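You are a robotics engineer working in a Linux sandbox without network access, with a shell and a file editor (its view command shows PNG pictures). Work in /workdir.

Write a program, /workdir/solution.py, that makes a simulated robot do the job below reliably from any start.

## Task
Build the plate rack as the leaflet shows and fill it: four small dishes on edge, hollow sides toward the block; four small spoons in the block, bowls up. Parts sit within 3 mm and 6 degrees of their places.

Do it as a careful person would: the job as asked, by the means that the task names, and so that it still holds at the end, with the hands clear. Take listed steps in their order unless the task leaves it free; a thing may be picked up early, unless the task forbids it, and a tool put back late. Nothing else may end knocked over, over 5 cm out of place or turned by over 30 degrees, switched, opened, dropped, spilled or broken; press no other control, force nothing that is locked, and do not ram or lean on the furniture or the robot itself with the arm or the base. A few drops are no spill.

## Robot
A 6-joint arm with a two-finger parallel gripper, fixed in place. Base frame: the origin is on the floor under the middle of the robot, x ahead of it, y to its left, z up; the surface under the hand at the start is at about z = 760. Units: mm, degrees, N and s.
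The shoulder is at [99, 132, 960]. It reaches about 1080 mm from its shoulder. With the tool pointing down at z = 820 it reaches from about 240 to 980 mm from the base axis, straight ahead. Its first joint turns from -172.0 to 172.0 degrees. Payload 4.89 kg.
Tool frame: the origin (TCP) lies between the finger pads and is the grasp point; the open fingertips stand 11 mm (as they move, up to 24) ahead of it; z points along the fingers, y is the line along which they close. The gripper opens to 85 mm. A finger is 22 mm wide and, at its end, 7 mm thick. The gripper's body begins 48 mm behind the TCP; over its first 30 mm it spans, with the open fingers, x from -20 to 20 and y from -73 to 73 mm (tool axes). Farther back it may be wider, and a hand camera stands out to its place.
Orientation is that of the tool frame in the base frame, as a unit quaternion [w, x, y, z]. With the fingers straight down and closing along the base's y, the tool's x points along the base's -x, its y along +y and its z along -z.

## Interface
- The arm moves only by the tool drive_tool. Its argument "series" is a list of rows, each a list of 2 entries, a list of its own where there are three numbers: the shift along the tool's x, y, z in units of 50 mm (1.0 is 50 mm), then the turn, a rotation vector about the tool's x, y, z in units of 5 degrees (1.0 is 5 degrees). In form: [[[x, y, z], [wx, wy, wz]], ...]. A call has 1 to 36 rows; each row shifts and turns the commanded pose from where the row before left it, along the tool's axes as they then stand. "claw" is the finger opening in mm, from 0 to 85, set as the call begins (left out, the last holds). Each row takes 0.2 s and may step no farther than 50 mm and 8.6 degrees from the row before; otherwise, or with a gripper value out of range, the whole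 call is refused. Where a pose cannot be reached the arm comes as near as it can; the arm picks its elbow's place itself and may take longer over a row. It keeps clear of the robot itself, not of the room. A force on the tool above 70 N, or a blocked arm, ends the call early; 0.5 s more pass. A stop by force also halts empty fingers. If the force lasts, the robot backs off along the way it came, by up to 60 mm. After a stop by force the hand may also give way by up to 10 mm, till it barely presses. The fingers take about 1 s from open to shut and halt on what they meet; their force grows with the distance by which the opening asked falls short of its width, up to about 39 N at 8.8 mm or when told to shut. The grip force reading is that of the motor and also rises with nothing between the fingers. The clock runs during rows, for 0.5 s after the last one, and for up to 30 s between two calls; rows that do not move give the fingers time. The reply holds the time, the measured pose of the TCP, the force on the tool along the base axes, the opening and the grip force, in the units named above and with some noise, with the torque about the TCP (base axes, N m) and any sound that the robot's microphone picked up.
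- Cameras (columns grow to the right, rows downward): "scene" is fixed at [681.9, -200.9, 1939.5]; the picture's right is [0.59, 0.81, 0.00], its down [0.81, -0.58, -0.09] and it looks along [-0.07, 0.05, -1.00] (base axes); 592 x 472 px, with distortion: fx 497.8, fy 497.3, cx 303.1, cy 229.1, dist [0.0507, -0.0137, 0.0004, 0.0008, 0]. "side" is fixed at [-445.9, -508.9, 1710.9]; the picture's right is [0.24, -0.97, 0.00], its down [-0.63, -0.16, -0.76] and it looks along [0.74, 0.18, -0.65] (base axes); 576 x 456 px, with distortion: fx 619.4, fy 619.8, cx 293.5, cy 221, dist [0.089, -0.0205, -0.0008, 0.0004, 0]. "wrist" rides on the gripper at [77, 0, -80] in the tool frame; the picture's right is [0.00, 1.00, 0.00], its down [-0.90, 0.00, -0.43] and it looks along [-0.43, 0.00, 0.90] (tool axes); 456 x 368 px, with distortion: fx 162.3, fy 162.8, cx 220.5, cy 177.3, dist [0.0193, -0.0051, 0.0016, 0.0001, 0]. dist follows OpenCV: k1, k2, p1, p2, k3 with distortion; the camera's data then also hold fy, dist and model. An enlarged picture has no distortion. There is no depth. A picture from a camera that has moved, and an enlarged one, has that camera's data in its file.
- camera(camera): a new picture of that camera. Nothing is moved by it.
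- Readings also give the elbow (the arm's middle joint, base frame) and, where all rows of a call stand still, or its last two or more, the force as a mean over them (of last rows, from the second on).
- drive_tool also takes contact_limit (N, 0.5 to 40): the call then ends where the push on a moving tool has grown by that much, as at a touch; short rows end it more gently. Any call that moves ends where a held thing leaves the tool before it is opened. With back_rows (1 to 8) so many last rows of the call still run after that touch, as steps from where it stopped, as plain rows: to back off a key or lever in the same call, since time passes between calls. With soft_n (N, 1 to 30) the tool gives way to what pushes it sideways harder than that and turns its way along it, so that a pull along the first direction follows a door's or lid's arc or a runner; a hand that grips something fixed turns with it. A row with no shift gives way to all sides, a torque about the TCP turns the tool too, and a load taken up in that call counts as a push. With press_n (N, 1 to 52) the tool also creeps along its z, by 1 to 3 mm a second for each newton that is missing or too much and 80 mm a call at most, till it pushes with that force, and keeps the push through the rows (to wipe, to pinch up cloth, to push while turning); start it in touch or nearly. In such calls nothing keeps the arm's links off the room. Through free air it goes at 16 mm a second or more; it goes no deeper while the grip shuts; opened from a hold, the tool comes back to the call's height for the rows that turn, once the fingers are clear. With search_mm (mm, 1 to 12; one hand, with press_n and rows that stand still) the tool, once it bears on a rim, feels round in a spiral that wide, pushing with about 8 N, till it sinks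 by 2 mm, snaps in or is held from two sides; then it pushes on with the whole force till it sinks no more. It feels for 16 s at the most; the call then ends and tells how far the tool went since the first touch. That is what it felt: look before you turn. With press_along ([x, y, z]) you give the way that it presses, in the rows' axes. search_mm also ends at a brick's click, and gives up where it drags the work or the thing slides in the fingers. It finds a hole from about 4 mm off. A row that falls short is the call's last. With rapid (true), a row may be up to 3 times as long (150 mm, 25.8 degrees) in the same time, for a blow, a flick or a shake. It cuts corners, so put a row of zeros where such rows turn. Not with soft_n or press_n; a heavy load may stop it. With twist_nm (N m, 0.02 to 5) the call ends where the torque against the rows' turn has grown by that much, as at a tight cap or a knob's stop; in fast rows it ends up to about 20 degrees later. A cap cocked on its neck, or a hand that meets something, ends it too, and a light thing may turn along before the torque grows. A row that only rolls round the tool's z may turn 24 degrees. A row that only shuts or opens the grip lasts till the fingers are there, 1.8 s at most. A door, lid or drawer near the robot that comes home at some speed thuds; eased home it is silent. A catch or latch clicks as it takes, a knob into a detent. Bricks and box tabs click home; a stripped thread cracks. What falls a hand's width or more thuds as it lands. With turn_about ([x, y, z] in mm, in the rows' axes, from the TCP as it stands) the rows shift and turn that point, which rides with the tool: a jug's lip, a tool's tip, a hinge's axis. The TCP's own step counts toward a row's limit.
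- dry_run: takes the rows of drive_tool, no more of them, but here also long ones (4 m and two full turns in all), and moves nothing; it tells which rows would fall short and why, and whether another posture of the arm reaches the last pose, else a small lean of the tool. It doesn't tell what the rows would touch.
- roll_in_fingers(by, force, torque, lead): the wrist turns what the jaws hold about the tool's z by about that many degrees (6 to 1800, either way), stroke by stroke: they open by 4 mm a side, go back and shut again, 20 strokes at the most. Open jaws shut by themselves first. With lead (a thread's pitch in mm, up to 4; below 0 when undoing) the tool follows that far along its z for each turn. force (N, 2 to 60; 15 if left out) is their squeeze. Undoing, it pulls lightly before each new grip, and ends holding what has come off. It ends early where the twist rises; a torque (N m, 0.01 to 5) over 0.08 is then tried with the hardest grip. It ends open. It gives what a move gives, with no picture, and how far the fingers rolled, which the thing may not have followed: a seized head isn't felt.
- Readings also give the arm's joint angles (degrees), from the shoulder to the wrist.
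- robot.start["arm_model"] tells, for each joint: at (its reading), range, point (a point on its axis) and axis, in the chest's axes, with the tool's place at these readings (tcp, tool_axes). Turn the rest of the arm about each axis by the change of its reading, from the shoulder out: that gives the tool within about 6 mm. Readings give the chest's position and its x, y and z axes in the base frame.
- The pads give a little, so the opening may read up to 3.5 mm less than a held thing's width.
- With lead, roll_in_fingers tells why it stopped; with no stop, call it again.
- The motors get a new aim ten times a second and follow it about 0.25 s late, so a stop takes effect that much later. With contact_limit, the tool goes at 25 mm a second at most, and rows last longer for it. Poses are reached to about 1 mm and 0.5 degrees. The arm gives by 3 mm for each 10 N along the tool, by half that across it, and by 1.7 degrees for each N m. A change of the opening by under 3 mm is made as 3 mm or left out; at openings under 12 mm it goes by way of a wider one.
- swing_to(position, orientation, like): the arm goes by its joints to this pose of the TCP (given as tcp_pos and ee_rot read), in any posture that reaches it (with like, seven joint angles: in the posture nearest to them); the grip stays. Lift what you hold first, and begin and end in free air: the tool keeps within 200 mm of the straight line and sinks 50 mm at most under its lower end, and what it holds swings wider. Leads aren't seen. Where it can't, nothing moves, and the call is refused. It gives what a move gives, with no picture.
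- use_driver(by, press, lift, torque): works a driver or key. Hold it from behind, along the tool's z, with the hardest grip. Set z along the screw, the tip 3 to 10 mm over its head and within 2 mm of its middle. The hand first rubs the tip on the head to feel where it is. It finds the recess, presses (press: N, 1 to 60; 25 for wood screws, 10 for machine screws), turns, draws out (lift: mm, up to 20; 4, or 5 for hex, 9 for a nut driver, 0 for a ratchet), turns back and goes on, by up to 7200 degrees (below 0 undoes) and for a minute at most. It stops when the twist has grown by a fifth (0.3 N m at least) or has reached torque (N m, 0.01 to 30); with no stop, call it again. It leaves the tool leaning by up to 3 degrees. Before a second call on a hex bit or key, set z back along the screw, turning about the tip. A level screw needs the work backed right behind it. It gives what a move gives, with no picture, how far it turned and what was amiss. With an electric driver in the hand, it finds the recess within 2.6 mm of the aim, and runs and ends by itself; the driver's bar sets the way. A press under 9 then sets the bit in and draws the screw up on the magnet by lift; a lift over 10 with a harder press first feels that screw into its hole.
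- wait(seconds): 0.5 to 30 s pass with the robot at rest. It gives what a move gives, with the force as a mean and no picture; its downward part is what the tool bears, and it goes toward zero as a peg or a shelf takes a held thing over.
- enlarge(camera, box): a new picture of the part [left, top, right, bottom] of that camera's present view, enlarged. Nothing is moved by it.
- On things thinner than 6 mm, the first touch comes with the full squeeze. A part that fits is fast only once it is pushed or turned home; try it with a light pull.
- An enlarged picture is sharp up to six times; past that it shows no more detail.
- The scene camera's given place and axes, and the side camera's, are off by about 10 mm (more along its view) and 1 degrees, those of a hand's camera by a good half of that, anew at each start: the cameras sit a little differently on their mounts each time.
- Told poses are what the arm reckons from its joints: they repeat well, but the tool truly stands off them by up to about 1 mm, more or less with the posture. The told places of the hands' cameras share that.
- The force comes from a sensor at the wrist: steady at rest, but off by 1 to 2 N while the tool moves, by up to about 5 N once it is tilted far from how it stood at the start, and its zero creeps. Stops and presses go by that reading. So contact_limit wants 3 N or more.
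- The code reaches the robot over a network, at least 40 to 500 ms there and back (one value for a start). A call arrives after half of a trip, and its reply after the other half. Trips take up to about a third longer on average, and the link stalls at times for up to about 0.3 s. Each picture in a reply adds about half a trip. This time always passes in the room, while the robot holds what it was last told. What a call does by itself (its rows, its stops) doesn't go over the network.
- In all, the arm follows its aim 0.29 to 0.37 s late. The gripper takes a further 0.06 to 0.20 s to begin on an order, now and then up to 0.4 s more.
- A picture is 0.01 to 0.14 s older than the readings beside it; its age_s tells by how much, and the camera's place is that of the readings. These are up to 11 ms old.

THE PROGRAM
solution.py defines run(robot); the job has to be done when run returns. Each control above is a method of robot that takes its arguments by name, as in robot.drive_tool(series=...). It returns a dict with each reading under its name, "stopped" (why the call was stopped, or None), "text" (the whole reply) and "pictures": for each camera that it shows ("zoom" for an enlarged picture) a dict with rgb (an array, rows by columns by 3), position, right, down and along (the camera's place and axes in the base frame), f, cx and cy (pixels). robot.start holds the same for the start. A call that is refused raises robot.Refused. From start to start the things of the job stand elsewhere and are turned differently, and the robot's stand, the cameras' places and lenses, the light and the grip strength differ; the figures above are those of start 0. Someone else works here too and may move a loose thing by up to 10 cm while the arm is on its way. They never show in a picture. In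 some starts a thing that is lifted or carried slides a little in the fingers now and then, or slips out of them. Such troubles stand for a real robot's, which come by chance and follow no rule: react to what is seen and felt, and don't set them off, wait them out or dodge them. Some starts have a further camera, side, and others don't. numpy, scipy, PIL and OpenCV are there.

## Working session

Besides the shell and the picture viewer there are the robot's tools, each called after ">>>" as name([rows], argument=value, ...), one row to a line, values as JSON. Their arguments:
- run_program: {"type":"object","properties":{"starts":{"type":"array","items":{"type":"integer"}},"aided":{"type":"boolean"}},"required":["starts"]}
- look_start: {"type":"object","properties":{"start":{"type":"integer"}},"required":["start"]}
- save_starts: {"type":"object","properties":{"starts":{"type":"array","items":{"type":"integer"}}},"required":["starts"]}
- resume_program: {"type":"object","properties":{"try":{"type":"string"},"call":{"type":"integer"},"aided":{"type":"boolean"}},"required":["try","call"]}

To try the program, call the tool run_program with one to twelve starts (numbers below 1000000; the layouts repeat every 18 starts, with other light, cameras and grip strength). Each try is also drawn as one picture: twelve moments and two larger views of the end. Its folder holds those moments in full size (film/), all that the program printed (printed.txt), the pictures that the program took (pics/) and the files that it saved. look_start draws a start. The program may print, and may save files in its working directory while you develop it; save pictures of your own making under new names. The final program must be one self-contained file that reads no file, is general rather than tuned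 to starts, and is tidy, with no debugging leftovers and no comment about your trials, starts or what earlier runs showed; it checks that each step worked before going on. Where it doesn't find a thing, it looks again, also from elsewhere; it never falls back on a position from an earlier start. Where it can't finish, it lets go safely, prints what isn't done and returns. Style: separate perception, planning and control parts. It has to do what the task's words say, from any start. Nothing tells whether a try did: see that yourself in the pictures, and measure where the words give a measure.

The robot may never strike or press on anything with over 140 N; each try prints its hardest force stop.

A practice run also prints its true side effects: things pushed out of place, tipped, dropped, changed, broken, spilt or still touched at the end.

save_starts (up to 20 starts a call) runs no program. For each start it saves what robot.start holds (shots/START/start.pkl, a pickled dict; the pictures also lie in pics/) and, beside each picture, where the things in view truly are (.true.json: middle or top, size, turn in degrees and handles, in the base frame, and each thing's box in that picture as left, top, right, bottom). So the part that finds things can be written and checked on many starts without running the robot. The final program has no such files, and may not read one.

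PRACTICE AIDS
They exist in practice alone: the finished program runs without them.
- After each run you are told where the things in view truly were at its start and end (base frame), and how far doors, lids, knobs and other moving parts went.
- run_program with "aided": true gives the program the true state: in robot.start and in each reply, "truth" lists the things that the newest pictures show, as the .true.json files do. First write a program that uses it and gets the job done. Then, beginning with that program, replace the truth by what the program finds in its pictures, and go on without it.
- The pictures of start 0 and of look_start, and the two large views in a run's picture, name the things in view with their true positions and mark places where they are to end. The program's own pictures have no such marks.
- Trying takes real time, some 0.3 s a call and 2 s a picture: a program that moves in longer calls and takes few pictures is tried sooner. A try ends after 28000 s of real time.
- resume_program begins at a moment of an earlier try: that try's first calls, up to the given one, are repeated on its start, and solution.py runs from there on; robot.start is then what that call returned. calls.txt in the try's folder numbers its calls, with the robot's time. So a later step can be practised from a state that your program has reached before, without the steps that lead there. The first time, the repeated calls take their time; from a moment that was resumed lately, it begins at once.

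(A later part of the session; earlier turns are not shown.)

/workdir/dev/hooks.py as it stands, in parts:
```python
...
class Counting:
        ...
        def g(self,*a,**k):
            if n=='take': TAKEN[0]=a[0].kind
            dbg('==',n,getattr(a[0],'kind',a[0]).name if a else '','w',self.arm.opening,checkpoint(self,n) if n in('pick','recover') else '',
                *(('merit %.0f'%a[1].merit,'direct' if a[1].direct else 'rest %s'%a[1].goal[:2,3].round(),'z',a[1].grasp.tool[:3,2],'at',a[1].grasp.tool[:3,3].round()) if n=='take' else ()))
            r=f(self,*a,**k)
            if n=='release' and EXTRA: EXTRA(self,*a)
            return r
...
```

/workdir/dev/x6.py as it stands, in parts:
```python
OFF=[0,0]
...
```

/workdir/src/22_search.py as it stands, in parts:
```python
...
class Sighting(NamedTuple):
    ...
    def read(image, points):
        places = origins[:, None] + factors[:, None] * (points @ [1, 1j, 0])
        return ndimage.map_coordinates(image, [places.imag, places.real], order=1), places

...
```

```bash
cd /workdir; cat src/60_build.py; cat dev/mk.sh dev/hooks.py dev/x5.py dev/x6.py dev/d.sh
```

```text
# ----------------------------------------------------------------------------------------
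# The job: building
# ----------------------------------------------------------------------------------------

PATIENCE = 10   # how many mishaps in a row are borne


class Builder:
    """Works through the leaflet's steps."""

    def __init__(self, robot):
        self.arm, self.bench = Arm(robot), Bench()
        self.pilot = Pilot(self.arm, self.bench)
        self.scout = Scout(self.pilot)
        self.plan = self.origin = self.spot = None

    def build(self):
        self.scout.begin()
        mishaps, fewest, upset = 0, len(PLACES), None
        while self.bench.free_places():
            place = self.bench.next_place()
            try:
                if upset:
                    self.recover(upset, give_back=mishaps % 3 == 0)
                else:
                    self.bring(place)
                upset = None
            except Mishap as mishap:
                print(f'{place.kind.name.capitalize()}: {mishap}.')
                mishaps, upset = mishaps + 1, place.kind
                if self.pilot.load:
                    self.spot = self.arm.tool[:3, 3]
                if mishaps > PATIENCE:
                    raise Mishap(f'a {place.kind.name} could not be set in') from mishap
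            if len(self.bench.free_places()) < fewest:
                mishaps, fewest = 0, len(self.bench.free_places())
        self.pilot.rise()

    def bring(self, place):
        """Fills a place; on the way, things may have to be laid down elsewhere."""
        for _ in range(4):
            if not self.pilot.load:
                self.pick(place)
            if self.plan.direct:
                self.deliver(place)
                return self.release(place)
            self.lay_down()
        raise Mishap('no grasp takes it to its place')

    def holds(self):
        if self.pilot.load is None:
            return False
        least, most = HANDLING[self.pilot.load.kind].width
        return (0.8 if self.plan.grasp.rough else least) < self.arm.opening < most

    def recover(self, kind, give_back):
        """Gets clear, and looks anew at whatever may have changed."""
        arm, pilot = self.arm, self.pilot
        arm.rest()
        if arm.opening < 0.8:
            pilot.load = None
        if not pilot.load and arm.aim[2, 3] < self.bench.table + 300:
            self.let_go(arm.opening + 10)
        pilot.rise()
        self.scout.find_base()
        if pilot.load and (give_back or not self.holds()):
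            self.give_back()
        if not pilot.load:
            self.bench.admit(self.scout.review(kind))
            self.scout.survey(kind, self.spot)

    def let_go(self, opening):
        self.arm.grip(min(opening, 85))
        self.pilot.load = None
        self.pilot.withdraw(self.arm.aim @ shift(0, 0, -45))

    def give_back(self):
        """Sets the load down where it was taken, or else on a free spot further along the row."""
        pilot, load, handling = self.pilot, self.pilot.load, HANDLING[self.pilot.load.kind]
        for aside in sorted(range(-240, 241, 30), key=abs):
            tool = shift(aside * self.bench.leaflet[:3, 0]) @ self.origin
            free = distances(moved_balls(shift(0, 0, 10) @ tool @ load.pose, load.kind.balls), self.bench.things()).min() > 0
            if (free or not aside) and pilot.go(shift(0, 0, handling.lift + 40) @ tool):
                self.spot = tool[:3, 3]
                self.arm.creep(shift(0, 0, -20 if aside else 0) @ tool)
                return self.let_go(max(handling.release, self.arm.opening + 8))
        raise Mishap('no way was found to put it back')

    def pick(self, place):
        """Takes a fallen part if there is one, else the nearest that can be taken."""
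        bench = self.bench
        for thing in sorted((thing for thing in bench.loose if thing.kind is place.kind), key=lambda thing: (
                bench.doubts(thing), -thing.quality if thing.fallen else apart(thing.pose, bench.base)[0])):
            if thing in bench.loose and self.scout.inspect(thing):
                plans = GraspPlanner(self.pilot.kinematics, bench, thing).plans(place)
                cramped = thing.fallen and not (plans and plans[0].merit > -12)
                if cramped and self.take_block_away(thing) or self.take_by(thing, plans):
                    return
            elif bench.lacks(place.kind):
                self.spot = thing.pose[:3, 3]
                raise Mishap('one is not where it was seen')
        raise Mishap('none can be taken')

    def take_block_away(self, thing):
        """Makes room for a thing, if the block is still where it was laid out; tells whether it took the block."""
        blocks = [other for other in self.bench.loose if other.kind is BLOCK and other is not thing and not other.fallen]
        return any(self.scout.inspect(block) and self.take_by(block, GraspPlanner(self.pilot.kinematics, self.bench, block).asides())
                   for block in blocks)

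    def take_by(self, thing, plans):
        """Takes a thing by the first plan to which there is a route; tells whether there was one."""
        for plan in plans[:8]:
            if self.pilot.go(thing.pose @ plan.grasp.tool @ shift(0, 0, -40), plan.grasp.opening):
                self.take(thing, plan)
                return True
        return False

    def take(self, thing, plan):
        arm, bench, handling, grasp = self.arm, self.bench, HANDLING[thing.kind], plan.grasp
        tool, self.spot = thing.pose @ grasp.tool, thing.pose[:3, 3]
        bench.failed_grasps.append(tool)
        self.scout.confirm(thing)
        near = tool @ shift(0, 0, -fingertip(grasp.opening) - 4)
        arm.move(near, 8)
        arm.settle(near, [[0, 0, fingertip(grasp.opening)]])
        if not arm.creep(tool, grasp.slack):
            raise Mishap('the fingers met something beside it')
        held = shift((inverse(arm.tool) @ tool)[:3, 3] * [1, 0, 1]) @ grasp.held
        self.plan, self.origin = plan, arm.tool
        bench.loose.remove(thing)
        if not thing.fallen:
            bench.vacated.append(thing)
        for opening, motions in [(nip, [shift(0, 0, 15)]) for nip in grasp.nips] + [(0, plan.way_up)]:
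            arm.grip(opening)
            if not arm.follow(lines([arm.aim] + [motion @ arm.aim for motion in motions], 5, 3), contact_limit=12):
                raise Mishap('it does not come up')
        self.pilot.load = Thing(thing.kind, held)
        arm.move(shift(0, 0, handling.lift - 25) @ arm.aim, 15)
        if not self.holds():
            raise Mishap('it is not in the fingers as it should be')
        bench.failed_grasps.pop()
        if not grasp.rough:
            self.scout.check_load()

    def lay_down(self):
        """Lays the load on its rest."""
        load, rest = self.pilot.load, self.bench.base @ self.plan.goal
        for _ in range(2):
            if not self.pilot.go(shift(0, 0, 28) @ rest @ inverse(load.pose)):
                raise Mishap('no way was found to lay it down')
            if not self.plan.grasp.rough:
                self.scout.check_load()
        self.arm.creep(shift(0, 0, -3) @ rest @ inverse(load.pose), push=4)
        self.let_go(self.plan.grasp.opening)
        self.bench.loose.append(Thing(load.kind, rest, FALLEN[load.kind], 1.0))

    def deliver(self, place):
        arm, load, handling, base = self.arm, self.pilot.load, HANDLING[place.kind], self.bench.base

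        def carrying(along, up, across=0.0):
            return base @ shift(along, across, up) @ self.plan.goal @ inverse(load.pose)

        along, up = handling.way_in[0]
        if not self.pilot.go(carrying(along, handling.hover)):
            raise Mishap('no way was found to carry it')
        if place.kind is SPOON:
            base = self.scout.sight_slots()
        else:
            self.scout.follow_base(3 if place.kind is DISH else 0)
            base = self.bench.base
        self.scout.check_load()
        if Planner(self.pilot.kinematics, self.bench.solids()).clearance(carrying(0, 0)) < -15:
            raise Mishap('it sits too far off in the fingers')
        for along, up in handling.way_in:
            if not arm.creep(carrying(along, up), 4):
                raise Mishap('it met something on its way in')
        foot = load.kind.hull(load.pose)
        foot = foot[np.argsort(apply(arm.tool, foot)[:, 2])[:4]]
        for across in (0, 1.5, -1.5, 3, -3) if place.kind is SPOON else (0, 0, 0):
            arm.move(carrying(0, up, across), 6)
            arm.settle(carrying(0, up, across), foot)
            goal = carrying(0, handling.short, across)
            if not arm.creep(goal, handling.slack, handling.push) and handling.search:
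                arm.search(handling.search, handling.push)
            if not self.holds():
                raise Mishap('it has left the fingers')
            if apart(arm.tool, goal)[0] < handling.slack and (place.kind is DISH or self.scout.load_stays(place)):
                return
            arm.move(shift(0, 0, carrying(0, up)[2, 3] - arm.aim[2, 3]) @ arm.aim, 6)
            if handling.search:
                self.scout.follow_base()
                base = self.bench.base
            self.scout.check_load()
        raise Mishap('it does not go in')

    def release(self, place):
        bench = self.bench
        self.let_go(HANDLING[place.kind].release)
        bench.built.append(place)
        self.spot = (bench.base @ place.pose)[:3, 3]
        if HANDLING[place.kind].search:
            self.scout.follow_base()
        filled = len(bench.built)
        self.scout.review(place.kind)
        if len(bench.built) < filled:
            raise Mishap('one is not in its place')
        if not bench.free_places(place.kind):
            bench.loose = [thing for thing in bench.loose if thing.kind is not place.kind]

    def give_up(self):
        """Sets down what is held and takes the hand clear."""
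        try:
            self.arm.rest()
            if self.holds():
                self.pilot.rise()
                self.give_back()
            self.pilot.rise()
        except Mishap as mishap:
            print(f'While clearing up: {mishap}.')


def run(robot):
    builder = Builder(robot)
    try:
        builder.build()
    except Mishap as mishap:
        builder.give_up()
        left = [f'{len(places)} x {places[0].kind.name}' for places in map(builder.bench.free_places, HANDLING) if places]
        print(f'Not done, since {mishap}. Not on the rack: {", ".join(left) or "nothing"}.')
#!/bin/bash
# dev/mk.sh experiment.py : all of src, hooks, then the experiment's run()
cd /workdir
(cat src/[0-9]*.py dev/hooks.py; cat $1) > solution.py && python3 -c "import solution"


import pickle,sys,time,random,base64,zlib
np.set_printoptions(precision=2,suppress=True,linewidth=170)
U=unit([-1,-1,0]); V=unit([1,-1,0])
STUCK=[]; LOG=[]; DBG=[]; ARM=[None]; CALLS=[0]; CHECKPOINTS=[]; RESUME=None
DROPS={}; DROP=[None]; RNG=random.Random(); ONLY=None; EXTRA=None
KINDS={k.name:k for k in (BASE,LEAFLET,DIVIDER,BLOCK,DISH,SPOON)}; ALL=list(PLACES); SKIP=False; TRUTH={}
def dbg(*a): DBG.append('t%.0f '%(ARM[0].reading['clock'] if ARM[0] else 0)+' '.join(str(x) for x in a))
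class Counting:
    def __init__(s,r): s.r=r
    def __getattr__(s,n):
        x=getattr(s.r,n)
        if n in('start','Refused'): return x
        def f(*a,**k):
            CALLS[0]+=1; r=x(*a,**k)
            if n=='enlarge':
                for t in r.get('truth') or []: TRUTH[(t['name'],*(int(c//6) for c in t['centre']))]=t
            return r
        return f
_look=Camera.look
def look(self,points=None):
    v=_look(self,points); v.clock=self.arm.reading['clock']; v.fits=[]; v.index=len(LOG); v.caller=sys._getframe(1).f_code.co_name; v.caller=sys._getframe(2).f_code.co_name if v.caller=='view_load' else v.caller; LOG.append(v)
    if len(LOG)>25: LOG[-25].__dict__.pop('slopes',None)
    return v
Camera.look=look
_init=Arm.__init__
def init(self,robot): _init(self,robot); ARM[0]=self
Arm.__init__=init
NAMES={id(k.outline):k.name for k in KINDS.values()}
_fit=fit
def fit(views,outline,guess,*a,**k):
    r=_fit(views,outline,guess,*a,**k); who=sys._getframe(1).f_code.co_name
    if who=='<genexpr>': who='inspect'
    if who=='measure': who='inspect'
    elif who=='inspect': who='attempt'
    if who not in('examine','attempt','fit_standing','inspect'):
        for v in views:
            if hasattr(v,'fits') and len(v.fits)<40: v.fits.append((outline,r.pose,r.quality))
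        E=inverse(guess)@r.pose
        dbg('  fit',who,NAMES.get(id(outline),len(outline)),[getattr(v,'index','') for v in views],'q%.2f n%d'%(r.quality,r.shown),E[:3,3],rotation_vector(E),*((r.pose[:3,3].round(),'tilt %.0f'%angle_between(r.pose[:3,2],UP)) if who=='inspect' else ()))
    return r
_stock=Scout.take_stock
def take_stock(self,*a):
    t=time.process_time(); _stock(self,*a)
    for v in LOG: v.__dict__.pop('slopes',None)
    dbg('  stock %.0fs'%(time.process_time()-t),' '.join('%s%s %.2f(%d,%d,%d)'%(x.kind.name[:3],'' if x.lie is LAID_OUT.get(x.kind) else '*',x.quality,*x.pose[:3,3]) for x in self.bench.loose))
Scout.take_stock=take_stock
_cal=calibrate
def calibrate(s,b):
    r=_cal(s,b); E=inverse(HAND_CAMERA)@r[0]; dbg('calibrated',[len(x[2]) for x in s],E[:3,3],rotation_vector(E),'base',r[1][:3,3],'%.2f'%bearing(r[1][:3,0]),'err %.2f'%r[2]); return r
def say(a,t=''):
    r=a.reading; dbg(t,np.array(r['tcp_pos']),'F',r.get('mean force',r['wrist_force']),'w',r['width'],'g',r['grip_force'],('force' if 'as much as was asked' in (r['stopped'] or '') else (r['stopped'] or '')[:50]),r.get('sound',''))
_follow=Arm.follow
def follow(self,poses,**k):
    if DROP[0] is not None and len(poses)>1 and 'search_mm' not in k and 'claw' not in k:
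        lengths=np.cumsum([sum(apart(a,b)) for a,b in zip([self.aim]+poses,poses)]); n=int(np.searchsorted(lengths,DROP[0])); DROP[0]-=lengths[-1]
        if DROP[0]<0:
            DROP[0]=None; _follow(self,poses[:n],**k); p=self.aim[:3,3].round()
            _follow(self,poses[n:n+4],claw=min(self.opening+9,85)); _follow(self,[self.aim],claw=0); _follow(self,[self.aim])
            self.reading['stopped']='the held thing left the tool (made)'; self.aim=self.tool; print('DROP made at',p); return False
    r=_follow(self,poses,**k)
    if (not r and ('contact_limit' not in k or 'left' in self.reading['stopped']) and 'search_mm' not in k) or self.reading.get('sound'): say(self,'  stop '+str(k))
    return r
Arm.follow=follow
_cf=Arm.can_follow
def can_follow(self,poses):
    r=_cf(self,poses)
    if not r: dbg('dry run refused',poses[-1][:3,3])
    return r
Arm.can_follow=can_follow
_go=Pilot.go
def go(self,goal,*a,**k):
    r=_go(self,goal,*a,**k)
    if not r: dbg('no route',sys._getframe(1).f_code.co_name,goal[:3,3],'%.0f %.0f'%(self.planner.clearance(self.arm.aim,self.extras()),self.planner.clearance(goal,self.extras()))); STUCK.append(([tuple(x) for x in self.bench.solids()],self.arm.aim,goal,self.extras(*a),self.load and (self.load.kind.name,self.load.pose)))
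    return r
Pilot.go=go
def save_log():
    pickle.dump(STUCK,open('stuck.pkl','wb')); pickle.dump(CHECKPOINTS,open('checkpoints.pkl','wb'))
    pickle.dump([{k:x for k,x in v.__dict__.items() if k!='slopes'} for v in LOG],open('log.pkl','wb'))
    open('debug.txt','w').write('\n'.join(DBG)+'\n')
_creep=Arm.creep
def creep(self,goal,*a,**k):
    r=_creep(self,goal,*a,**k); dbg('  creep',r,self.tool[:3,3]-goal[:3,3],'F',self.reading['wrist_force']); return r
Arm.creep=creep
_grip=Arm.grip
def grip(self,o):
    if o>9: DROP[0]=None
    _grip(self,o); say(self,'grip %g'%o)
    if sys._getframe(1).f_code.co_name=='take' and DROP[0] is None and o==0:
        n,p,lo,hi=DROPS.get(TAKEN[0].name,(0,0,0,0))
        if n and RNG.random()<p: DROPS[TAKEN[0].name]=(n-1,p,lo,hi); DROP[0]=RNG.uniform(lo,hi)
Arm.grip=grip
TAKEN=[None]
def pack(t): return (t.kind.name,t.pose,None if t.lie is None else t.lie is LAID_OUT.get(t.kind),t.quality)
def unpack(x): k=KINDS[x[0]]; return Thing(k,x[1],None if x[2] is None else (LAID_OUT if x[2] else FALLEN)[k],x[3])
def checkpoint(b,what):
    e=b.bench
    CHECKPOINTS.append(dict(call=CALLS[0],what=what,clock=b.arm.reading['clock'],kin={k:([tuple(s) for s in x] if k=='stand' else x) for k,x in b.pilot.kinematics.__dict__.items()},mount=b.scout.camera.mount,
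        table=e.table,base=e.base,leaflet=e.leaflet,built=[ALL.index(p) for p in e.built],loose=[pack(t) for t in e.loose],vacated=[pack(t) for t in e.vacated],row=list(e.row),
        phantoms=[pack(t) for t in e.phantoms],failed=list(e.failed_grasps),load=b.pilot.load and pack(b.pilot.load),origin=b.origin,spot=b.spot,plan=b.plan and (b.plan.merit,tuple(b.plan.grasp),*b.plan[2:])))
    return '#%d'%(len(CHECKPOINTS)-1)
for _n in ('pick','take','lay_down','deliver','release','recover'):
    def _wrap(f,n):
        def g(self,*a,**k):
            if n=='take': TAKEN[0]=a[0].kind
            dbg('==',n,getattr(a[0],'kind',a[0]).name if a else '','w',self.arm.opening,checkpoint(self,n) if n in('pick','recover') else '',
                *(('merit %.0f'%a[1].merit,'direct' if a[1].direct else 'rest %s'%a[1].goal[:2,3].round(),'z',a[1].grasp.tool[:3,2],'at',a[1].grasp.tool[:3,3].round()) if n=='take' else ()))
            r=f(self,*a,**k)
            if n=='release' and EXTRA: EXTRA(self,*a)
            return r
        return g
    setattr(Builder,_n,_wrap(getattr(Builder,_n),_n))
def restore(b,c):
    e=b.bench; e.table,e.base,e.leaflet,e.row,e.failed_grasps=c['table'],c['base'],c['leaflet'],c['row'],c['failed']
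    e.built=[ALL[i] for i in c['built']]; e.loose=[unpack(x) for x in c['loose']]; e.phantoms=[unpack(x) for x in c['phantoms']]; e.vacated=[unpack(x) for x in c['vacated']]
    b.scout.camera.mount=c['mount']; b.pilot.load=c['load'] and unpack(c['load']); b.origin=c['origin']; b.spot=c['spot']; b.plan=c['plan'] and Plan(c['plan'][0],Grasp(*c['plan'][1]),*c['plan'][2:])
_run=run
def run(robot):
    RNG.seed(str(robot.start['tcp_pos'])+str(DROPS))
    if RESUME:
        c=pickle.loads(zlib.decompress(base64.b64decode(RESUME))); CALLS[0]=c['call']
        def kin(self,start): self.__dict__.update(c['kin']); self.stand=[Solid(*s) for s in self.stand]
        Kinematics.__init__=kin; Scout.begin=lambda self:None
        _b=Builder.build; _r=Builder.bring; todo=[c['what']=='recover']
        def build(self): restore(self,c); _b(self)
        def bring(self,place):
            if todo[0]: todo[0]=False; raise Mishap('resumed')
            _r(self,place)
        Builder.build=build; Builder.bring=bring
    if ONLY: PLACES[:]=[p for p in PLACES if p.kind.name in ONLY]
    if SKIP:
        _c=Builder.build
        def build2(self):
            while True:
                try: return _c(self)
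                except Mishap as m:
                    if 'could not be set' not in str(m) or 'divider' in str(m) or 'block' in str(m): raise
                    print('SKIP',m); self.give_up(); self.pilot.load=None; PLACES.remove(self.bench.next_place()); Scout.begin=lambda self:None
        Builder.build=build2
    try: _run(Counting(robot))
    finally: save_log()
_fl=fit_held
def fit_held(view,kind,where,play):
    r=_fl(view,kind,where,play); E=inverse(where)@r.pose; p=apply(inverse(where)@view.tool,[0,0,18]); dbg('  load [%d] q%.2f'%(view.index,r.quality),apply(E,p)-p,rotation_vector(E))
    view.fits[:]=[(held_outline(kind,apply(inverse(r.pose),view.eye[:3,3])),r.pose,r.quality)]; return r
_search=Arm.search
def search(self,*a): p=self.tool[:3,3]; _search(self,*a); dbg('  search',self.tool[:3,3]-p)
Arm.search=search
_print=print
def print(*a): dbg('!!',*a); _print('t%.0f'%ARM[0].reading['clock'],*a)
_stands=fit_standing; QS=[]
def fit_standing(views,place,base):
    r=_stands(views,place,base); QS.append(r); return r
_review=Scout.review
def review(self,kind):
    n=len(LOG); was=''.join('x' if p in self.bench.built else '-' for p in PLACES if p.kind is kind); del QS[:]; r=_review(self,kind)
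    dbg('  review',kind.name,list(range(n,len(LOG))),was,*['%.2f'%q.quality for q in QS])
    for v in LOG[n:]: v.fits[:]=[(kind.outline,q.pose,q.quality) for q in QS]
    return r
Scout.review=review
_measure=measure
def measure(views,thing):
    r=_measure(views,thing); E=inverse(thing.pose)@r.pose
    for v in views: v.fits[:]=[(thing.kind.outline,r.pose,r.quality)]
    dbg('  fit inspect',thing.kind.name+'*'*thing.fallen,[v.index for v in views],'q%.2f n%d'%(r.quality,r.shown),E[:3,3].round(),rotation_vector(E).round(),r.pose[:3,3].round(),'tilt %.0f'%angle_between(r.pose[:3,2],UP)); return r
_survey=Scout.survey
def survey(self,upset=None,spot=None):
    TRUTH.clear(); _survey(self,upset,spot)
    if upset and TRUTH:
        known=[p.points.mean(0) for p in self.bench.rack() if p.kind is upset]
        dbg('  truth',' '.join('(%d,%d,%d) tilt %d'%(*t['centre'],t['tilt']) for t in TRUTH.values() if t['name'] in('wire divider','spoon block','small steel dish','small steel spoon') and t['name'].endswith(upset.name) and all(np.hypot(*(k-t['centre'])[:2])>14 for k in known)))
Scout.survey=survey

DROPS={'divider':(1,0.35,50,380),'block':(1,0.15,30,300),'dish':(1,0.3,30,520),'spoon':(1,0.35,40,450)}; SKIP=True; PATIENCE=4

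OFF=[0,0]
def dg(where,opening=16):
    for g in dish_grasps(where,opening):
        up=np.sign(g.tool[2,1]); yield g._replace(tool=g.tool@shift(0,up*OFF[1],OFF[0]),slack=g.slack+max(OFF[0],0)+max(-OFF[1],0))
HANDLING[DISH]=HANDLING[DISH]._replace(grasps=dg)
def build(self):
    self.scout.begin(); bench=self.bench; place=STEPS[2][0]
    trials=[(d,a) for d in (0,-2,2,4) for a in (0,-2,2)]*2
    for i,(d,a) in enumerate(trials):
        OFF[:]=d,a
        dishes=sorted([t for t in bench.loose if t.kind is DISH],key=lambda t:np.hypot(*t.pose[:2,3]))
        thing=dishes[i%2]; bench.failed_grasps.clear(); bench.phantoms.clear()
        try:
            if not self.scout.inspect(thing): raise Mishap('lost')
            self.take_by(thing,GraspPlanner(self.pilot.kinematics,bench,thing).plans(place))
            print('RESULT',d,a,'ok',self.arm.opening,(self.pilot.load.pose)[:3,3])
        except Mishap as m: print('RESULT',d,a,m,self.arm.opening)
        if self.arm.opening>0.8 and self.pilot.load:
            self.arm.move(shift(0,0,80)@self.origin); self.arm.creep(shift(0,0,10)@self.origin)
        self.let_go(18); self.pilot.rise()
        if thing in bench.loose: bench.loose.remove(thing)
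        views=self.scout.views_of(DISH.hull(thing.pose,70),380)
        found=find(Survey(views,thing.pose[:3,3],200),DISH,LAID_OUT[DISH],bench.table,3,bench.known())
        bench.loose+=found[:1]
Builder.build=build
d () 
{ 
    grep -v "dry run\|no route overlook" runs/$1/debug.txt | awk -v a=$2 -v b=$3 '{t=substr($1,2)+0} t>=a&&t<=b' | cut -c1-${4:-200}
}
```

```bash
cd /workdir; ls runs; grep -h -A9 "== take dish" runs/037_start32/debug.txt | cut -c1-170 | head -70
```

```text
027_start18
027_start20
027_start22
027_start27
028_start18
028_start22
032_start22
032_start29
032_start30
032_start32
032_start34
032_start35
032_start36
032_start37
034_start44
034_start45
034_start46
034_start47
034_start48
034_start49
034_start50
034_start51
037_start22
037_start30
037_start32
037_start34
037_start38
037_start39
037_start40
037_start41
037_start42
037_start43
t1090 == take dish w 16.4  merit 21 direct z [ 0.08 -0.74 -0.67] at [-8. 77.  9.]
t1091   fit confirm dish [136] q0.83 n76 [-0.97  1.06 -0.59] [-0.53 -0.62 -0.  ]
t1102   creep True [ 0.52 -0.56 -0.76] F [0.7, -3.7, -1.1]
t1109 grip 7.5 [709.5  40.  797.1] F [0.61, -3.71, 1.19] w 10.4 g 6.7  
t1118 grip 4.4 [709.5  40.  811. ] F [0.97, -3.84, -2.14] w 8.3 g 2.6  
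t1119   stop {'contact_limit': 12} [709.3  39.8 826.9] F [0.5, -3.8, -2.5] w 9.9 g 0.5 stopped in row 3: the held thing left the tool; th 
t1119 !! Dish: it does not come up.
t1119 == recover dish w 9.9 #10
t1123 grip 14.7 [709.3  39.7 827. ] F [0.53, -3.65, -2.44] w 15.1 g 0.1  
t1154   fit fit_rack 256 [140] q0.64 n256 [-0.32  0.13  0.  ] [ 0.    0.   -0.08]
--
t1302 == take dish w 16.1  merit 20 direct z [ 0.5  -0.55 -0.67] at [-52.  58.   9.]
t1303   fit confirm dish [164] q0.91 n76 [-1.25  0.54 -0.65] [-0.7  -0.87  0.  ]
t1314   creep True [ 0.58 -0.68 -0.6 ] F [0.9, -2.6, -0.6]
t1316 grip 7.5 [665.3  23.7 797. ] F [1.61, -2.34, 1.14] w 11.2 g 5.3  
t1320 grip 4.4 [665.   23.9 811.9] F [0.7, -2.37, 0.87] w 8.8 g 20.9  
t1324 grip 0 [665.1  23.7 826.8] F [0.69, -2.12, -0.01] w 6.8 g 17.5  
t1329   load [165] q0.61 [ 0.04 -0.09  0.27] [0.15 0.4  0.96]
t1329 == deliver dish w 2.1 
t1343   fit fit_rack 256 [166] q0.65 n256 [ 0.32 -0.19  0.  ] [0.   0.   0.05]
t1344   load [167] q0.49 [-0.02  0.04  0.16] [ 0.08  0.19 -0.44]
--
t1427 == take dish w 16.1  merit 16 direct z [-0.23 -0.71 -0.67] at [24. 74.  9.]
t1428   fit confirm dish [172] q0.81 n76 [-0.19  1.11 -0.83] [-0.82 -0.03  0.  ]
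t1439   creep True [ 0.09 -0.19 -0.1 ] F [0.7, -4.1, -1.6]
t1442 grip 7.5 [867.  -71.3 797.6] F [0.63, -4.81, 1.01] w 10.4 g 4.6  
t1444   stop {'contact_limit': 12} [866.7 -71.1 811.6] F [-0.1, -4.6, -2.4] w 8.1 g 0.2 stopped in row 3: the held thing left the tool; th 
t1444 !! Dish: it does not come up.
t1444 == recover dish w 8.1 #13
t1447 grip 18.1 [866.7 -71.2 811.6] F [-0.02, -4.51, -2.37] w 17.9 g 0.0  
t1479   fit fit_rack 256 [176] q0.58 n256 [-0.4   0.24  0.  ] [ 0.   0.  -0.1]
t1479   fit fit_rack 256 [177] q0.60 n256 [-0.86 -0.38  0.  ] [0.   0.   0.02]
--
t1624 == take dish w 16.4  merit 15 direct z [ 0.08 -0.74 -0.67] at [-8. 77.  9.]
t1625   fit confirm dish [198] q0.91 n75 [-0.31  1.51 -0.57] [-0.77 -0.36  0.  ]
t1635   creep True [ 0.22 -0.77 -0.21] F [0.7, -2.9, -1.2]
t1642 grip 7.5 [798.  -80.6 797.5] F [0.38, -2.07, 1.94] w 10.4 g 7.2  
t1651 grip 4.4 [798.  -80.7 811.6] F [0.43, -2.39, -1.03] w 8.3 g 2.8  
t1652   stop {'contact_limit': 12} [798.1 -80.6 827. ] F [-0.3, -1.7, -1.7] w 9.9 g 0.0 stopped in row 3: the held thing left the tool; th 
t1652 !! Dish: it does not come up.
t1652 == recover dish w 9.9 #15
t1656 grip 14.7 [798.1 -80.7 826.9] F [0.38, -2.15, -1.56] w 15.1 g 0.0  
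t1688   fit fit_rack 256 [202] q0.58 n256 [-0.31  0.23  0.  ] [ 0.    0.   -0.07]
--
t1833 == take dish w 15.6  merit 14 direct z [ 0.23 -0.71 -0.67] at [-24.  74.   9.]
t1834   fit confirm dish [224] q0.94 n76 [-0.52  1.05 -0.6 ] [-0.63 -0.64  0.  ]
t1846   creep True [ 0.51 -0.32 -0.21] F [0.1, -2.6, -0.2]
t1853 grip 7.5 [784.5 -88.8 797.5] F [-0.35, -2.13, 0.11] w 10.4 g 5.7  
t1861 grip 4.4 [784.8 -88.8 812.3] F [0.24, -1.94, -0.56] w 8.3 g 1.8  
t1862   stop {'contact_limit': 12} [784.7 -88.3 827.1] F [-0.5, -1.6, -0.3] w 4.4 g 2.6 stopped in row 3: the held thing left the tool; th 
t1862 !! Dish: it does not come up.
t1862 == recover dish w 4.4 #17
t1866 grip 14.4 [784.8 -88.3 827.1] F [-0.41, -1.71, -0.84] w 14.0 g 0.2  
t1899   fit fit_rack 256 [228] q0.59 n256 [-0.33  0.11  0.  ] [ 0.    0.   -0.09]
--
t2048 == take dish w 16.4  merit 10 direct z [-0.74 -0.   -0.67] at [77.  0.  9.]
t2050   fit confirm dish [250] q0.76 n75 [ 1.13  0.05 -0.64] [-0.07  0.27 -0.  ]
t2056   creep True [ 0.38  0.1  -0.17] F [0.0, -4.5, -1.4]
t2064 grip 7.5 [860.1 -63.7 797.6] F [0.43, -4.89, 1.33] w 9.9 g 6.5  
t2072 grip 4.4 [859.8 -63.4 811.6] F [0.26, -4.63, -2.25] w 8.1 g 2.9  
t2074   stop {'contact_limit': 12} [859.9 -63.6 826.1] F [0.3, -4.4, -1.9] w 9.6 g 0.1 stopped in row 3: the held thing left the tool; th 
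t2074 !! Dish: it does not come up.
t2074 == recover dish w 9.6 #19
t2078 grip 14.4 [859.9 -63.4 825.9] F [0.39, -4.49, -1.96] w 14.0 g 0.2  
t2114   fit fit_rack 256 [254] q0.58 n256 [-0.22  0.33  0.  ] [ 0.    0.   -0.11]
--
t2254 == take dish w 16.1  merit 9 direct z [-0.08 -0.74 -0.67] at [ 8. 77.  9.]
t2255   fit confirm dish [276] q0.87 n75 [ 0.39  0.65 -0.69] [-0.32  0.39 -0.  ]
t2261   creep True [ 0.14  0.28 -0.25] F [0.0, -1.4, 0.2]
t2268 grip 7.5 [ 769.2 -107.8  797.2] F [-0.04, -0.88, 2.79] w 10.9 g 4.7  
```

```bash
cd /workdir; for r in runs/034_* runs/037_*; do echo $r $(grep -h "grip 7.5\|grip 4.4" $r/debug.txt | sed 's/.* w \([0-9.]*\) g \([0-9.]*\).*/\1:\2/' | tr '\n' ' '); done
```

```text
runs/034_start44 t738 grip 7.5 [753.8 143.6 798.2] F [2.88, 0.66, 3.98] w 9.9 t743 grip 4.4 [754.2 142.4 812.4] F [3.54, -0.62, 2.28] w 8.0 t857 grip 7.5 [855. 20.7 797.6] F [2.94, -0.4, 3.94] w 11.2 t861 grip 4.4 [855. 21. 813.1] F [2.81, -0.6, 3.43] w 9.0 t965 grip 7.5 [857.1 255.4 798.3] F [2.83, -0.02, 3.16] w 10.9 t969 grip 4.4 [856.2 254.8 813.6] F [2.75, -0.27, 2.77] w 8.3 t1074 grip 7.5 [991.1 129.4 797.7] F [1.44, -0.32, 3.93] w 11.5 t1078 grip 4.4 [991.2 129.5 812. ] F [1.74, -0.3, 3.54] w 9.3
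runs/034_start45 t849 grip 7.5 [799.4 4.4 795.4] F [-1.81, 1.68, 3.65] w 11.2 t855 grip 4.4 [799.2 4.2 809.6] F [-0.91, 1.05, 2.66] w 9.6 t966 grip 7.5 [ 896.5 -111.9 795.3] F [-1.68, 1.04, 3.62] w 12.0 t971 grip 4.4 [ 896.8 -111.2 811.1] F [-1.55, 1.31, 3.12] w 10.0 t1087 grip 7.5 [904.4 132.4 795.6] F [-2.08, 1.23, 4.52] w 11.2 t1091 grip 4.4 [904.3 131.6 809.6] F [-1.37, 1.16, 3.37] w 9.6 t1215 grip 7.5 [1047. -8. 801.8] F [-1.49, -0.31, 2.8] w 11.2 t1219 grip 4.4 [1047.1 -8.4 815.7] F [-0.25, 0.12, 1.9] w 8.8
runs/034_start46 t872 grip 7.5 [762.7 -76.4 796.8] F [0.18, 1.43, 2.08] w 12.0 t876 grip 4.4 [762.5 -76.2 812.5] F [-0.64, 1.86, 2.38] w 10.4 t1047 grip 7.5 [807.1 -67.5 796.3] F [-0.89, 0.02, 2.5] w 12.0 t1050 grip 4.4 [807.6 -67. 810.8] F [-1.53, 0.68, 2.22] w 10.0 t1249 grip 7.5 [749.1 -54.9 797.9] F [-0.61, 3.47, 4.68] w 11.2 t1253 grip 4.4 [748.5 -55.6 810.4] F [0.41, 2.47, 1.16] w 8.8 t2237 grip 7.5 [656.8 53.9 796.8] F [-0.35, 2.05, 2.68] w 11.2 t2241 grip 4.4 [656.9 53.5 811.6] F [0.51, 2.1, 2.24] w 9.2 t2344 grip 7.5 [770.7 154.7 796.8] F [-0.11, 2.31, 2.5] w 11.6 t2347 grip 4.4 [770.5 154.7 811.2] F [0.48, 3.43, 1.15] w 10.0 t2747 grip 7.5 [912.7 36.1 796.9] F [-0.39, 2.25, 2.41] w 11.6 t2751 grip 4.4 [912.6 36.1 811.5] F [0.17, 2.93, 2.3] w 10.0 t2927 grip 7.5 [879.8 -77.7 798.1] F [-0.66, -0.49, 5.45] w 10.4 t2931 grip 4.4 [879.9 -76.3 812.2] F [0.55, 0.33, 3.07] w 8.0
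runs/034_start47 t782 grip 7.5 [754.8 65.7 796.6] F [0.99, 2.19, 4.26] w 10.8 t786 grip 4.4 [753.9 65.4 810.4] F [1.2, 0.87, 2.62] w 6.8 t898 grip 7.5 [931.4 -73.6 796.3] F [1.04, 0.6, 3.31] w 11.7 t902 grip 4.4 [931.3 -73.1 811.4] F [1.43, 0.52, 3.27] w 9.2 t1042 grip 7.5 [868.4 185.8 796.9] F [0.49, 2.34, 4.72] w 9.7 t1046 grip 4.4 [868.7 185. 810.4] F [1.21, 0.83, 2.36] w 7.7 t1168 grip 7.5 [995.5 73. 795.5] F [0.89, 1.43, 3.62] w 12.1 t1172 grip 4.4 [996. 72.9 811.1] F [1.67, 1.11, 3.92] w 9.9
runs/034_start48 t905 grip 7.5 [639.6 0.2 797. ] F [-0.48, 1.86, 3.94] w 10.6 t909 grip 4.4 [639.1 -0.7 810.8] F [-0.52, 0.17, 1.59] w 8.4 t1198 grip 7.5 [687.7 -63.1 796.9] F [-0.35, 0.83, 2.83] w 11.8 t1203 grip 4.4 [687.6 -63. 811.4] F [-1.06, 0.55, 1.45] w 9.1 t1327 grip 7.5 [743.1 111.5 796.4] F [-0.52, 0.91, 2.33] w 11.0 t1332 grip 4.4 [743.4 111.2 811.8] F [-0.84, 0.28, 2.14] w 9.1 t1475 grip 7.5 [881.1 -16. 796.4] F [-0.05, -0.26, 2.44] w 12.2 t1480 grip 4.4 [880.7 -15.9 811.4] F [-0.03, 0.3, 2.31] w 9.1
runs/034_start49 t748 grip 7.5 [797.9 64. 796. ] F [-0.43, -1.57, 2.38] w 11.2 t752 grip 4.4 [797.8 63.1 810.3] F [0.08, -3.05, 0.77] w 8.4 t882 grip 7.5 [872.8 -75.2 796.2] F [0.49, -1.58, 1.11] w 11.2 t886 grip 4.4 [873. -75.5 811.5] F [1.19, -1.85, 1.52] w 8.8 t1027 grip 7.5 [910.3 165.6 796.6] F [-0.41, -0.32, 2.77] w 9.9 t1031 grip 4.4 [911.1 164.9 810.5] F [0.28, -1.78, 0.71] w 7.9 t1152 grip 7.5 [1050.7 42.9 795.1] F [0.96, -1.02, 2.14] w 11.7 t1157 grip 4.4 [1050.8 43. 809.4] F [1.06, -0.84, 2.03] w 9.2
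runs/034_start50 t687 grip 7.5 [709.2 38.9 796.1] F [-1.42, -0.68, 4.23] w 11.3 t691 grip 4.4 [709.3 38.8 811.2] F [-1.44, -0.31, 3.44] w 9.4 t795 grip 7.5 [866.2 -72.3 796.3] F [-0.42, -0.69, 4.27] w 11.7 t799 grip 4.4 [866.7 -72.4 811.4] F [-0.18, -0.55, 4.02] w 9.4 t907 grip 7.5 [816.7 165.5 797.2] F [-1.78, 0.23, 4.49] w 10.5 t911 grip 4.4 [816.4 164.8 811.3] F [-1.59, 0.45, 2.83] w 8.6 t1032 grip 7.5 [984.5 93.7 796.5] F [-2.16, -0.05, 4.37] w 11.3 t1036 grip 4.4 [984.3 93.9 811. ] F [-1.53, 0.62, 2.86] w 9.4
runs/034_start51 t774 grip 7.5 [781.6 31.9 797.9] F [1.43, 2.88, 3.38] w 9.3 t778 grip 4.4 [781.7 31.7 812. ] F [2.38, 1.67, 1.88] w 6.4 t886 grip 7.5 [869.2 -95.8 796.8] F [0.69, 2.11, 3.66] w 11.5 t890 grip 4.4 [868.8 -95.8 811.5] F [1.13, 2.2, 1.49] w 8.3 t1016 grip 7.5 [898.1 148.8 797.8] F [1.59, 2.43, 3.02] w 9.6 t1021 grip 4.4 [898.2 148.6 812.4] F [1.94, 1.78, 1.59] w 6.7 t1144 grip 7.5 [1020. -3.2 796.8] F [1.58, 1.63, 2.83] w 11.5 t1148 grip 4.4 [1020.1 -3.1 811.2] F [1.96, 2.68, 2.39] w 8.3
runs/037_start22
runs/037_start30
runs/037_start32 10.4:6.7 8.3:2.6 11.2:5.3 8.8:20.9 10.4:4.6 10.4:7.2 8.3:2.8 10.4:5.7 8.3:1.8 9.9:6.5 8.1:2.9 10.9:4.7 9.9:6.3 8.1:2.6 10.4:6.3 8.3:3.3 11.2:8.2 8.8:3.1 10.4:3.7 10.9:6.1 8.8:2.7 11.2:7.0 9.1:2.6 10.4:5.3 8.1:20.7 10.9:7.6 8.3:2.0 11.2:6.4 10.4:5.9 7.5:1.9 11.7:7.8 8.8:2.6
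runs/037_start34 9.9:20.2 8.0:20.7 9.1:20.3 7.6:30.4 10.3:22.5 8.0:25.6 10.3:17.4 8.4:17.9 12.2:22.9 10.3:27.6
runs/037_start38 10.3:15.8 8.5:17.8 9.9:19.8 8.1:20.8 11.3:16.4 9.2:17.9 11.3:17.9 8.5:19.0
runs/037_start39
runs/037_start40
runs/037_start41 11.5:18.7 8.7:20.3 10.3:21.6 8.1:28.4 11.3:19.2 8.7:20.1 10.3:18.7 8.5:22.3
runs/037_start42
runs/037_start43
```

```bash
cd /workdir; for r in runs/032_*; do echo $r $(grep -h "grip 7.5\|grip 4.4" $r/debug.txt | sed 's/.* w \([0-9.]*\) g \([0-9.]*\).*/\1:\2/' | tr '\n' ' '); done; grep -h -A8 "== take dish" runs/032_start32/debug.txt | cut -c1-170 | head -30; grep -h "grip 0" runs/037_start32/debug.txt | cut -c1-120 | head -20; ls runs/037_start32; sed -n 1,5p runs/037_start32/calls.txt | cut -c1-300
```

```text
runs/032_start22
runs/032_start29
runs/032_start30
runs/032_start32
runs/032_start34
runs/032_start35
runs/032_start36
runs/032_start37 t780 grip 7.5 [694.4 59.4 795.9] F [0.24, 0.07, 1.58] w 11.2 t784 grip 4.4 [693.9 59.4 810.2] F [1.35, -0.71, 0.56] w 9.6 t872 grip 7.5 [860.4 -42.5 795.6] F [0.18, 0.43, 1.46] w 11.6 t876 grip 4.4 [859.8 -43. 809.6] F [-0.44, -0.37, 0.69] w 9.6 t965 grip 7.5 [777.3 190.2 796. ] F [-0.31, -0.01, 1.39] w 11.9 t969 grip 4.4 [777.2 189.6 810.1] F [0.28, 0.86, -0.34] w 9.6 t1106 grip 7.5 [756.6 247.6 795.7] F [0.59, -0.12, 0.83] w 11.9 t1110 grip 4.4 [756.9 248.4 809.9] F [0.8, -0.17, 0.75] w 10.6 t1211 grip 7.5 [944.8 62.8 796. ] F [1.1, 0.84, 0.51] w 11.6 t1216 grip 4.4 [944.9 63.7 810.9] F [1.29, 1.58, 0.92] w 9.2
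t208 grip 0 [ 431.2 -419.5  901.9] F [0.16, -3.54, -1.68] w 5.7 g 19.2  
t310 grip 0 [ 406.8 -443.3  901.3] F [-0.09, -1.81, -1.14] w 5.7 g 19.6  
t513 grip 0 [ 596.5 -248.9  807.5] F [0.02, 0.23, 0.62] w 6.0 g 19.8  
t578 grip 0 [ 442.6 -238.2  790.8] F [0.38, -0.72, -0.35] w 5.7 g 19.6  
t707 grip 0 [ 383.7 -465.9  900.9] F [0.59, -1.73, -1.18] w 5.7 g 19.2  
t819 grip 0 [ 360.8 -489.1  900.9] F [0.07, -1.92, -0.76] w 5.7 g 19.1  
t908 grip 0 [ 337.3 -510.5  901.9] F [0.19, -1.98, -0.72] w 5.7 g 19.1  
t1014 grip 0 [ 332.3 -322.7  824.3] F [0.14, -0.73, 0.18] w 40.0 g 20.4  
t1324 grip 0 [665.1  23.7 826.8] F [0.69, -2.12, -0.01] w 6.8 g 17.5  
t3275 grip 0 [795.9 -64.5 826.9] F [0.39, -4.2, 0.22] w 6.8 g 18.0  
t3415 grip 0 [762.2 144.9 827.6] F [0.25, -2.85, 0.91] w 6.5 g 19.5  
t4146 grip 0 [758.7  87.4 834.6] F [-2.47, -0.13, 3.23] w 6.0 g 18.1  
t4242 grip 0 [ 286.3 -501.7  799.1] F [-1.41, -1.82, 2.35] w 10.4 g 20.8  
t4461 grip 0 [ 214.4 -565.7  799.2] F [-2.18, -2.26, 2.2] w 10.4 g 20.6  
t4604 grip 0 [ 261.  -521.7  796.6] F [-2.19, -2.2, 2.23] w 10.4 g 21.3  
t4746 grip 0 [ 237.  -543.3  797.9] F [-2.76, -2.57, 1.58] w 10.4 g 20.5  
calls.txt
checkpoints.pkl
debug.txt
film
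film.png
log.pkl
pics
printed.txt
solution.py
stuck.pkl
1 1.6 s drive_tool
2 1.9 s camera
3 2.9 s dry_run
4 5.8 s drive_tool
5 6.9 s drive_tool
```

```bash
cd /workdir; awk '{t=$2+0} 1' runs/037_start32/calls.txt | grep -n "claw" | sed -n 18,40p | cut -c1-260
```

```text
(no output)
```

```bash
cd /workdir; for r in runs/037_*; do echo $r $(grep -h "grip 0" $r/debug.txt | sed 's/.* g \([0-9.]*\).*/\1/' | head -3| tr '\n' ' '); done
python3 - <<'E'
s=open('dev/x6.py').read()
s=s.replace("OFF=[0,0]","OFF=[0,0,()]").replace("slack=g.slack+","nips=OFF[2],slack=g.slack+")
s=s.replace("trials=[(d,a) for d in (0,-2,2,4) for a in (0,-2,2)]*2","trials=[(d,a,n) for d,a in ((0,0),(1,1),(-2,0),(2,0),(0,-1.5),(0,2),(-2,2)) for n in ((),(5,),(7.5,4.4))]")
s=s.replace("for i,(d,a) in","for i,(d,a,n) in").replace("OFF[:]=d,a","OFF[:]=d,a,n").replace("'RESULT',d,a,","'RESULT',d,a,n,")
open('dev/x7.py','w').write(s)
E
dev/mk.sh dev/x7.py
```

```text
runs/037_start22 40.5 40.9 41.7
runs/037_start30 27.3 27.2 28.8
runs/037_start32 19.2 19.6 19.8
runs/037_start34 33.9 34.5 33.6
runs/037_start38 23.0 22.9 22.7
runs/037_start39 39.8 39.9
runs/037_start40 20.3 20.4 21.9
runs/037_start41 41.0 40.0 40.9
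runs/037_start42 21.2 22.3 21.8
runs/037_start43 23.0 23.1 23.5
```

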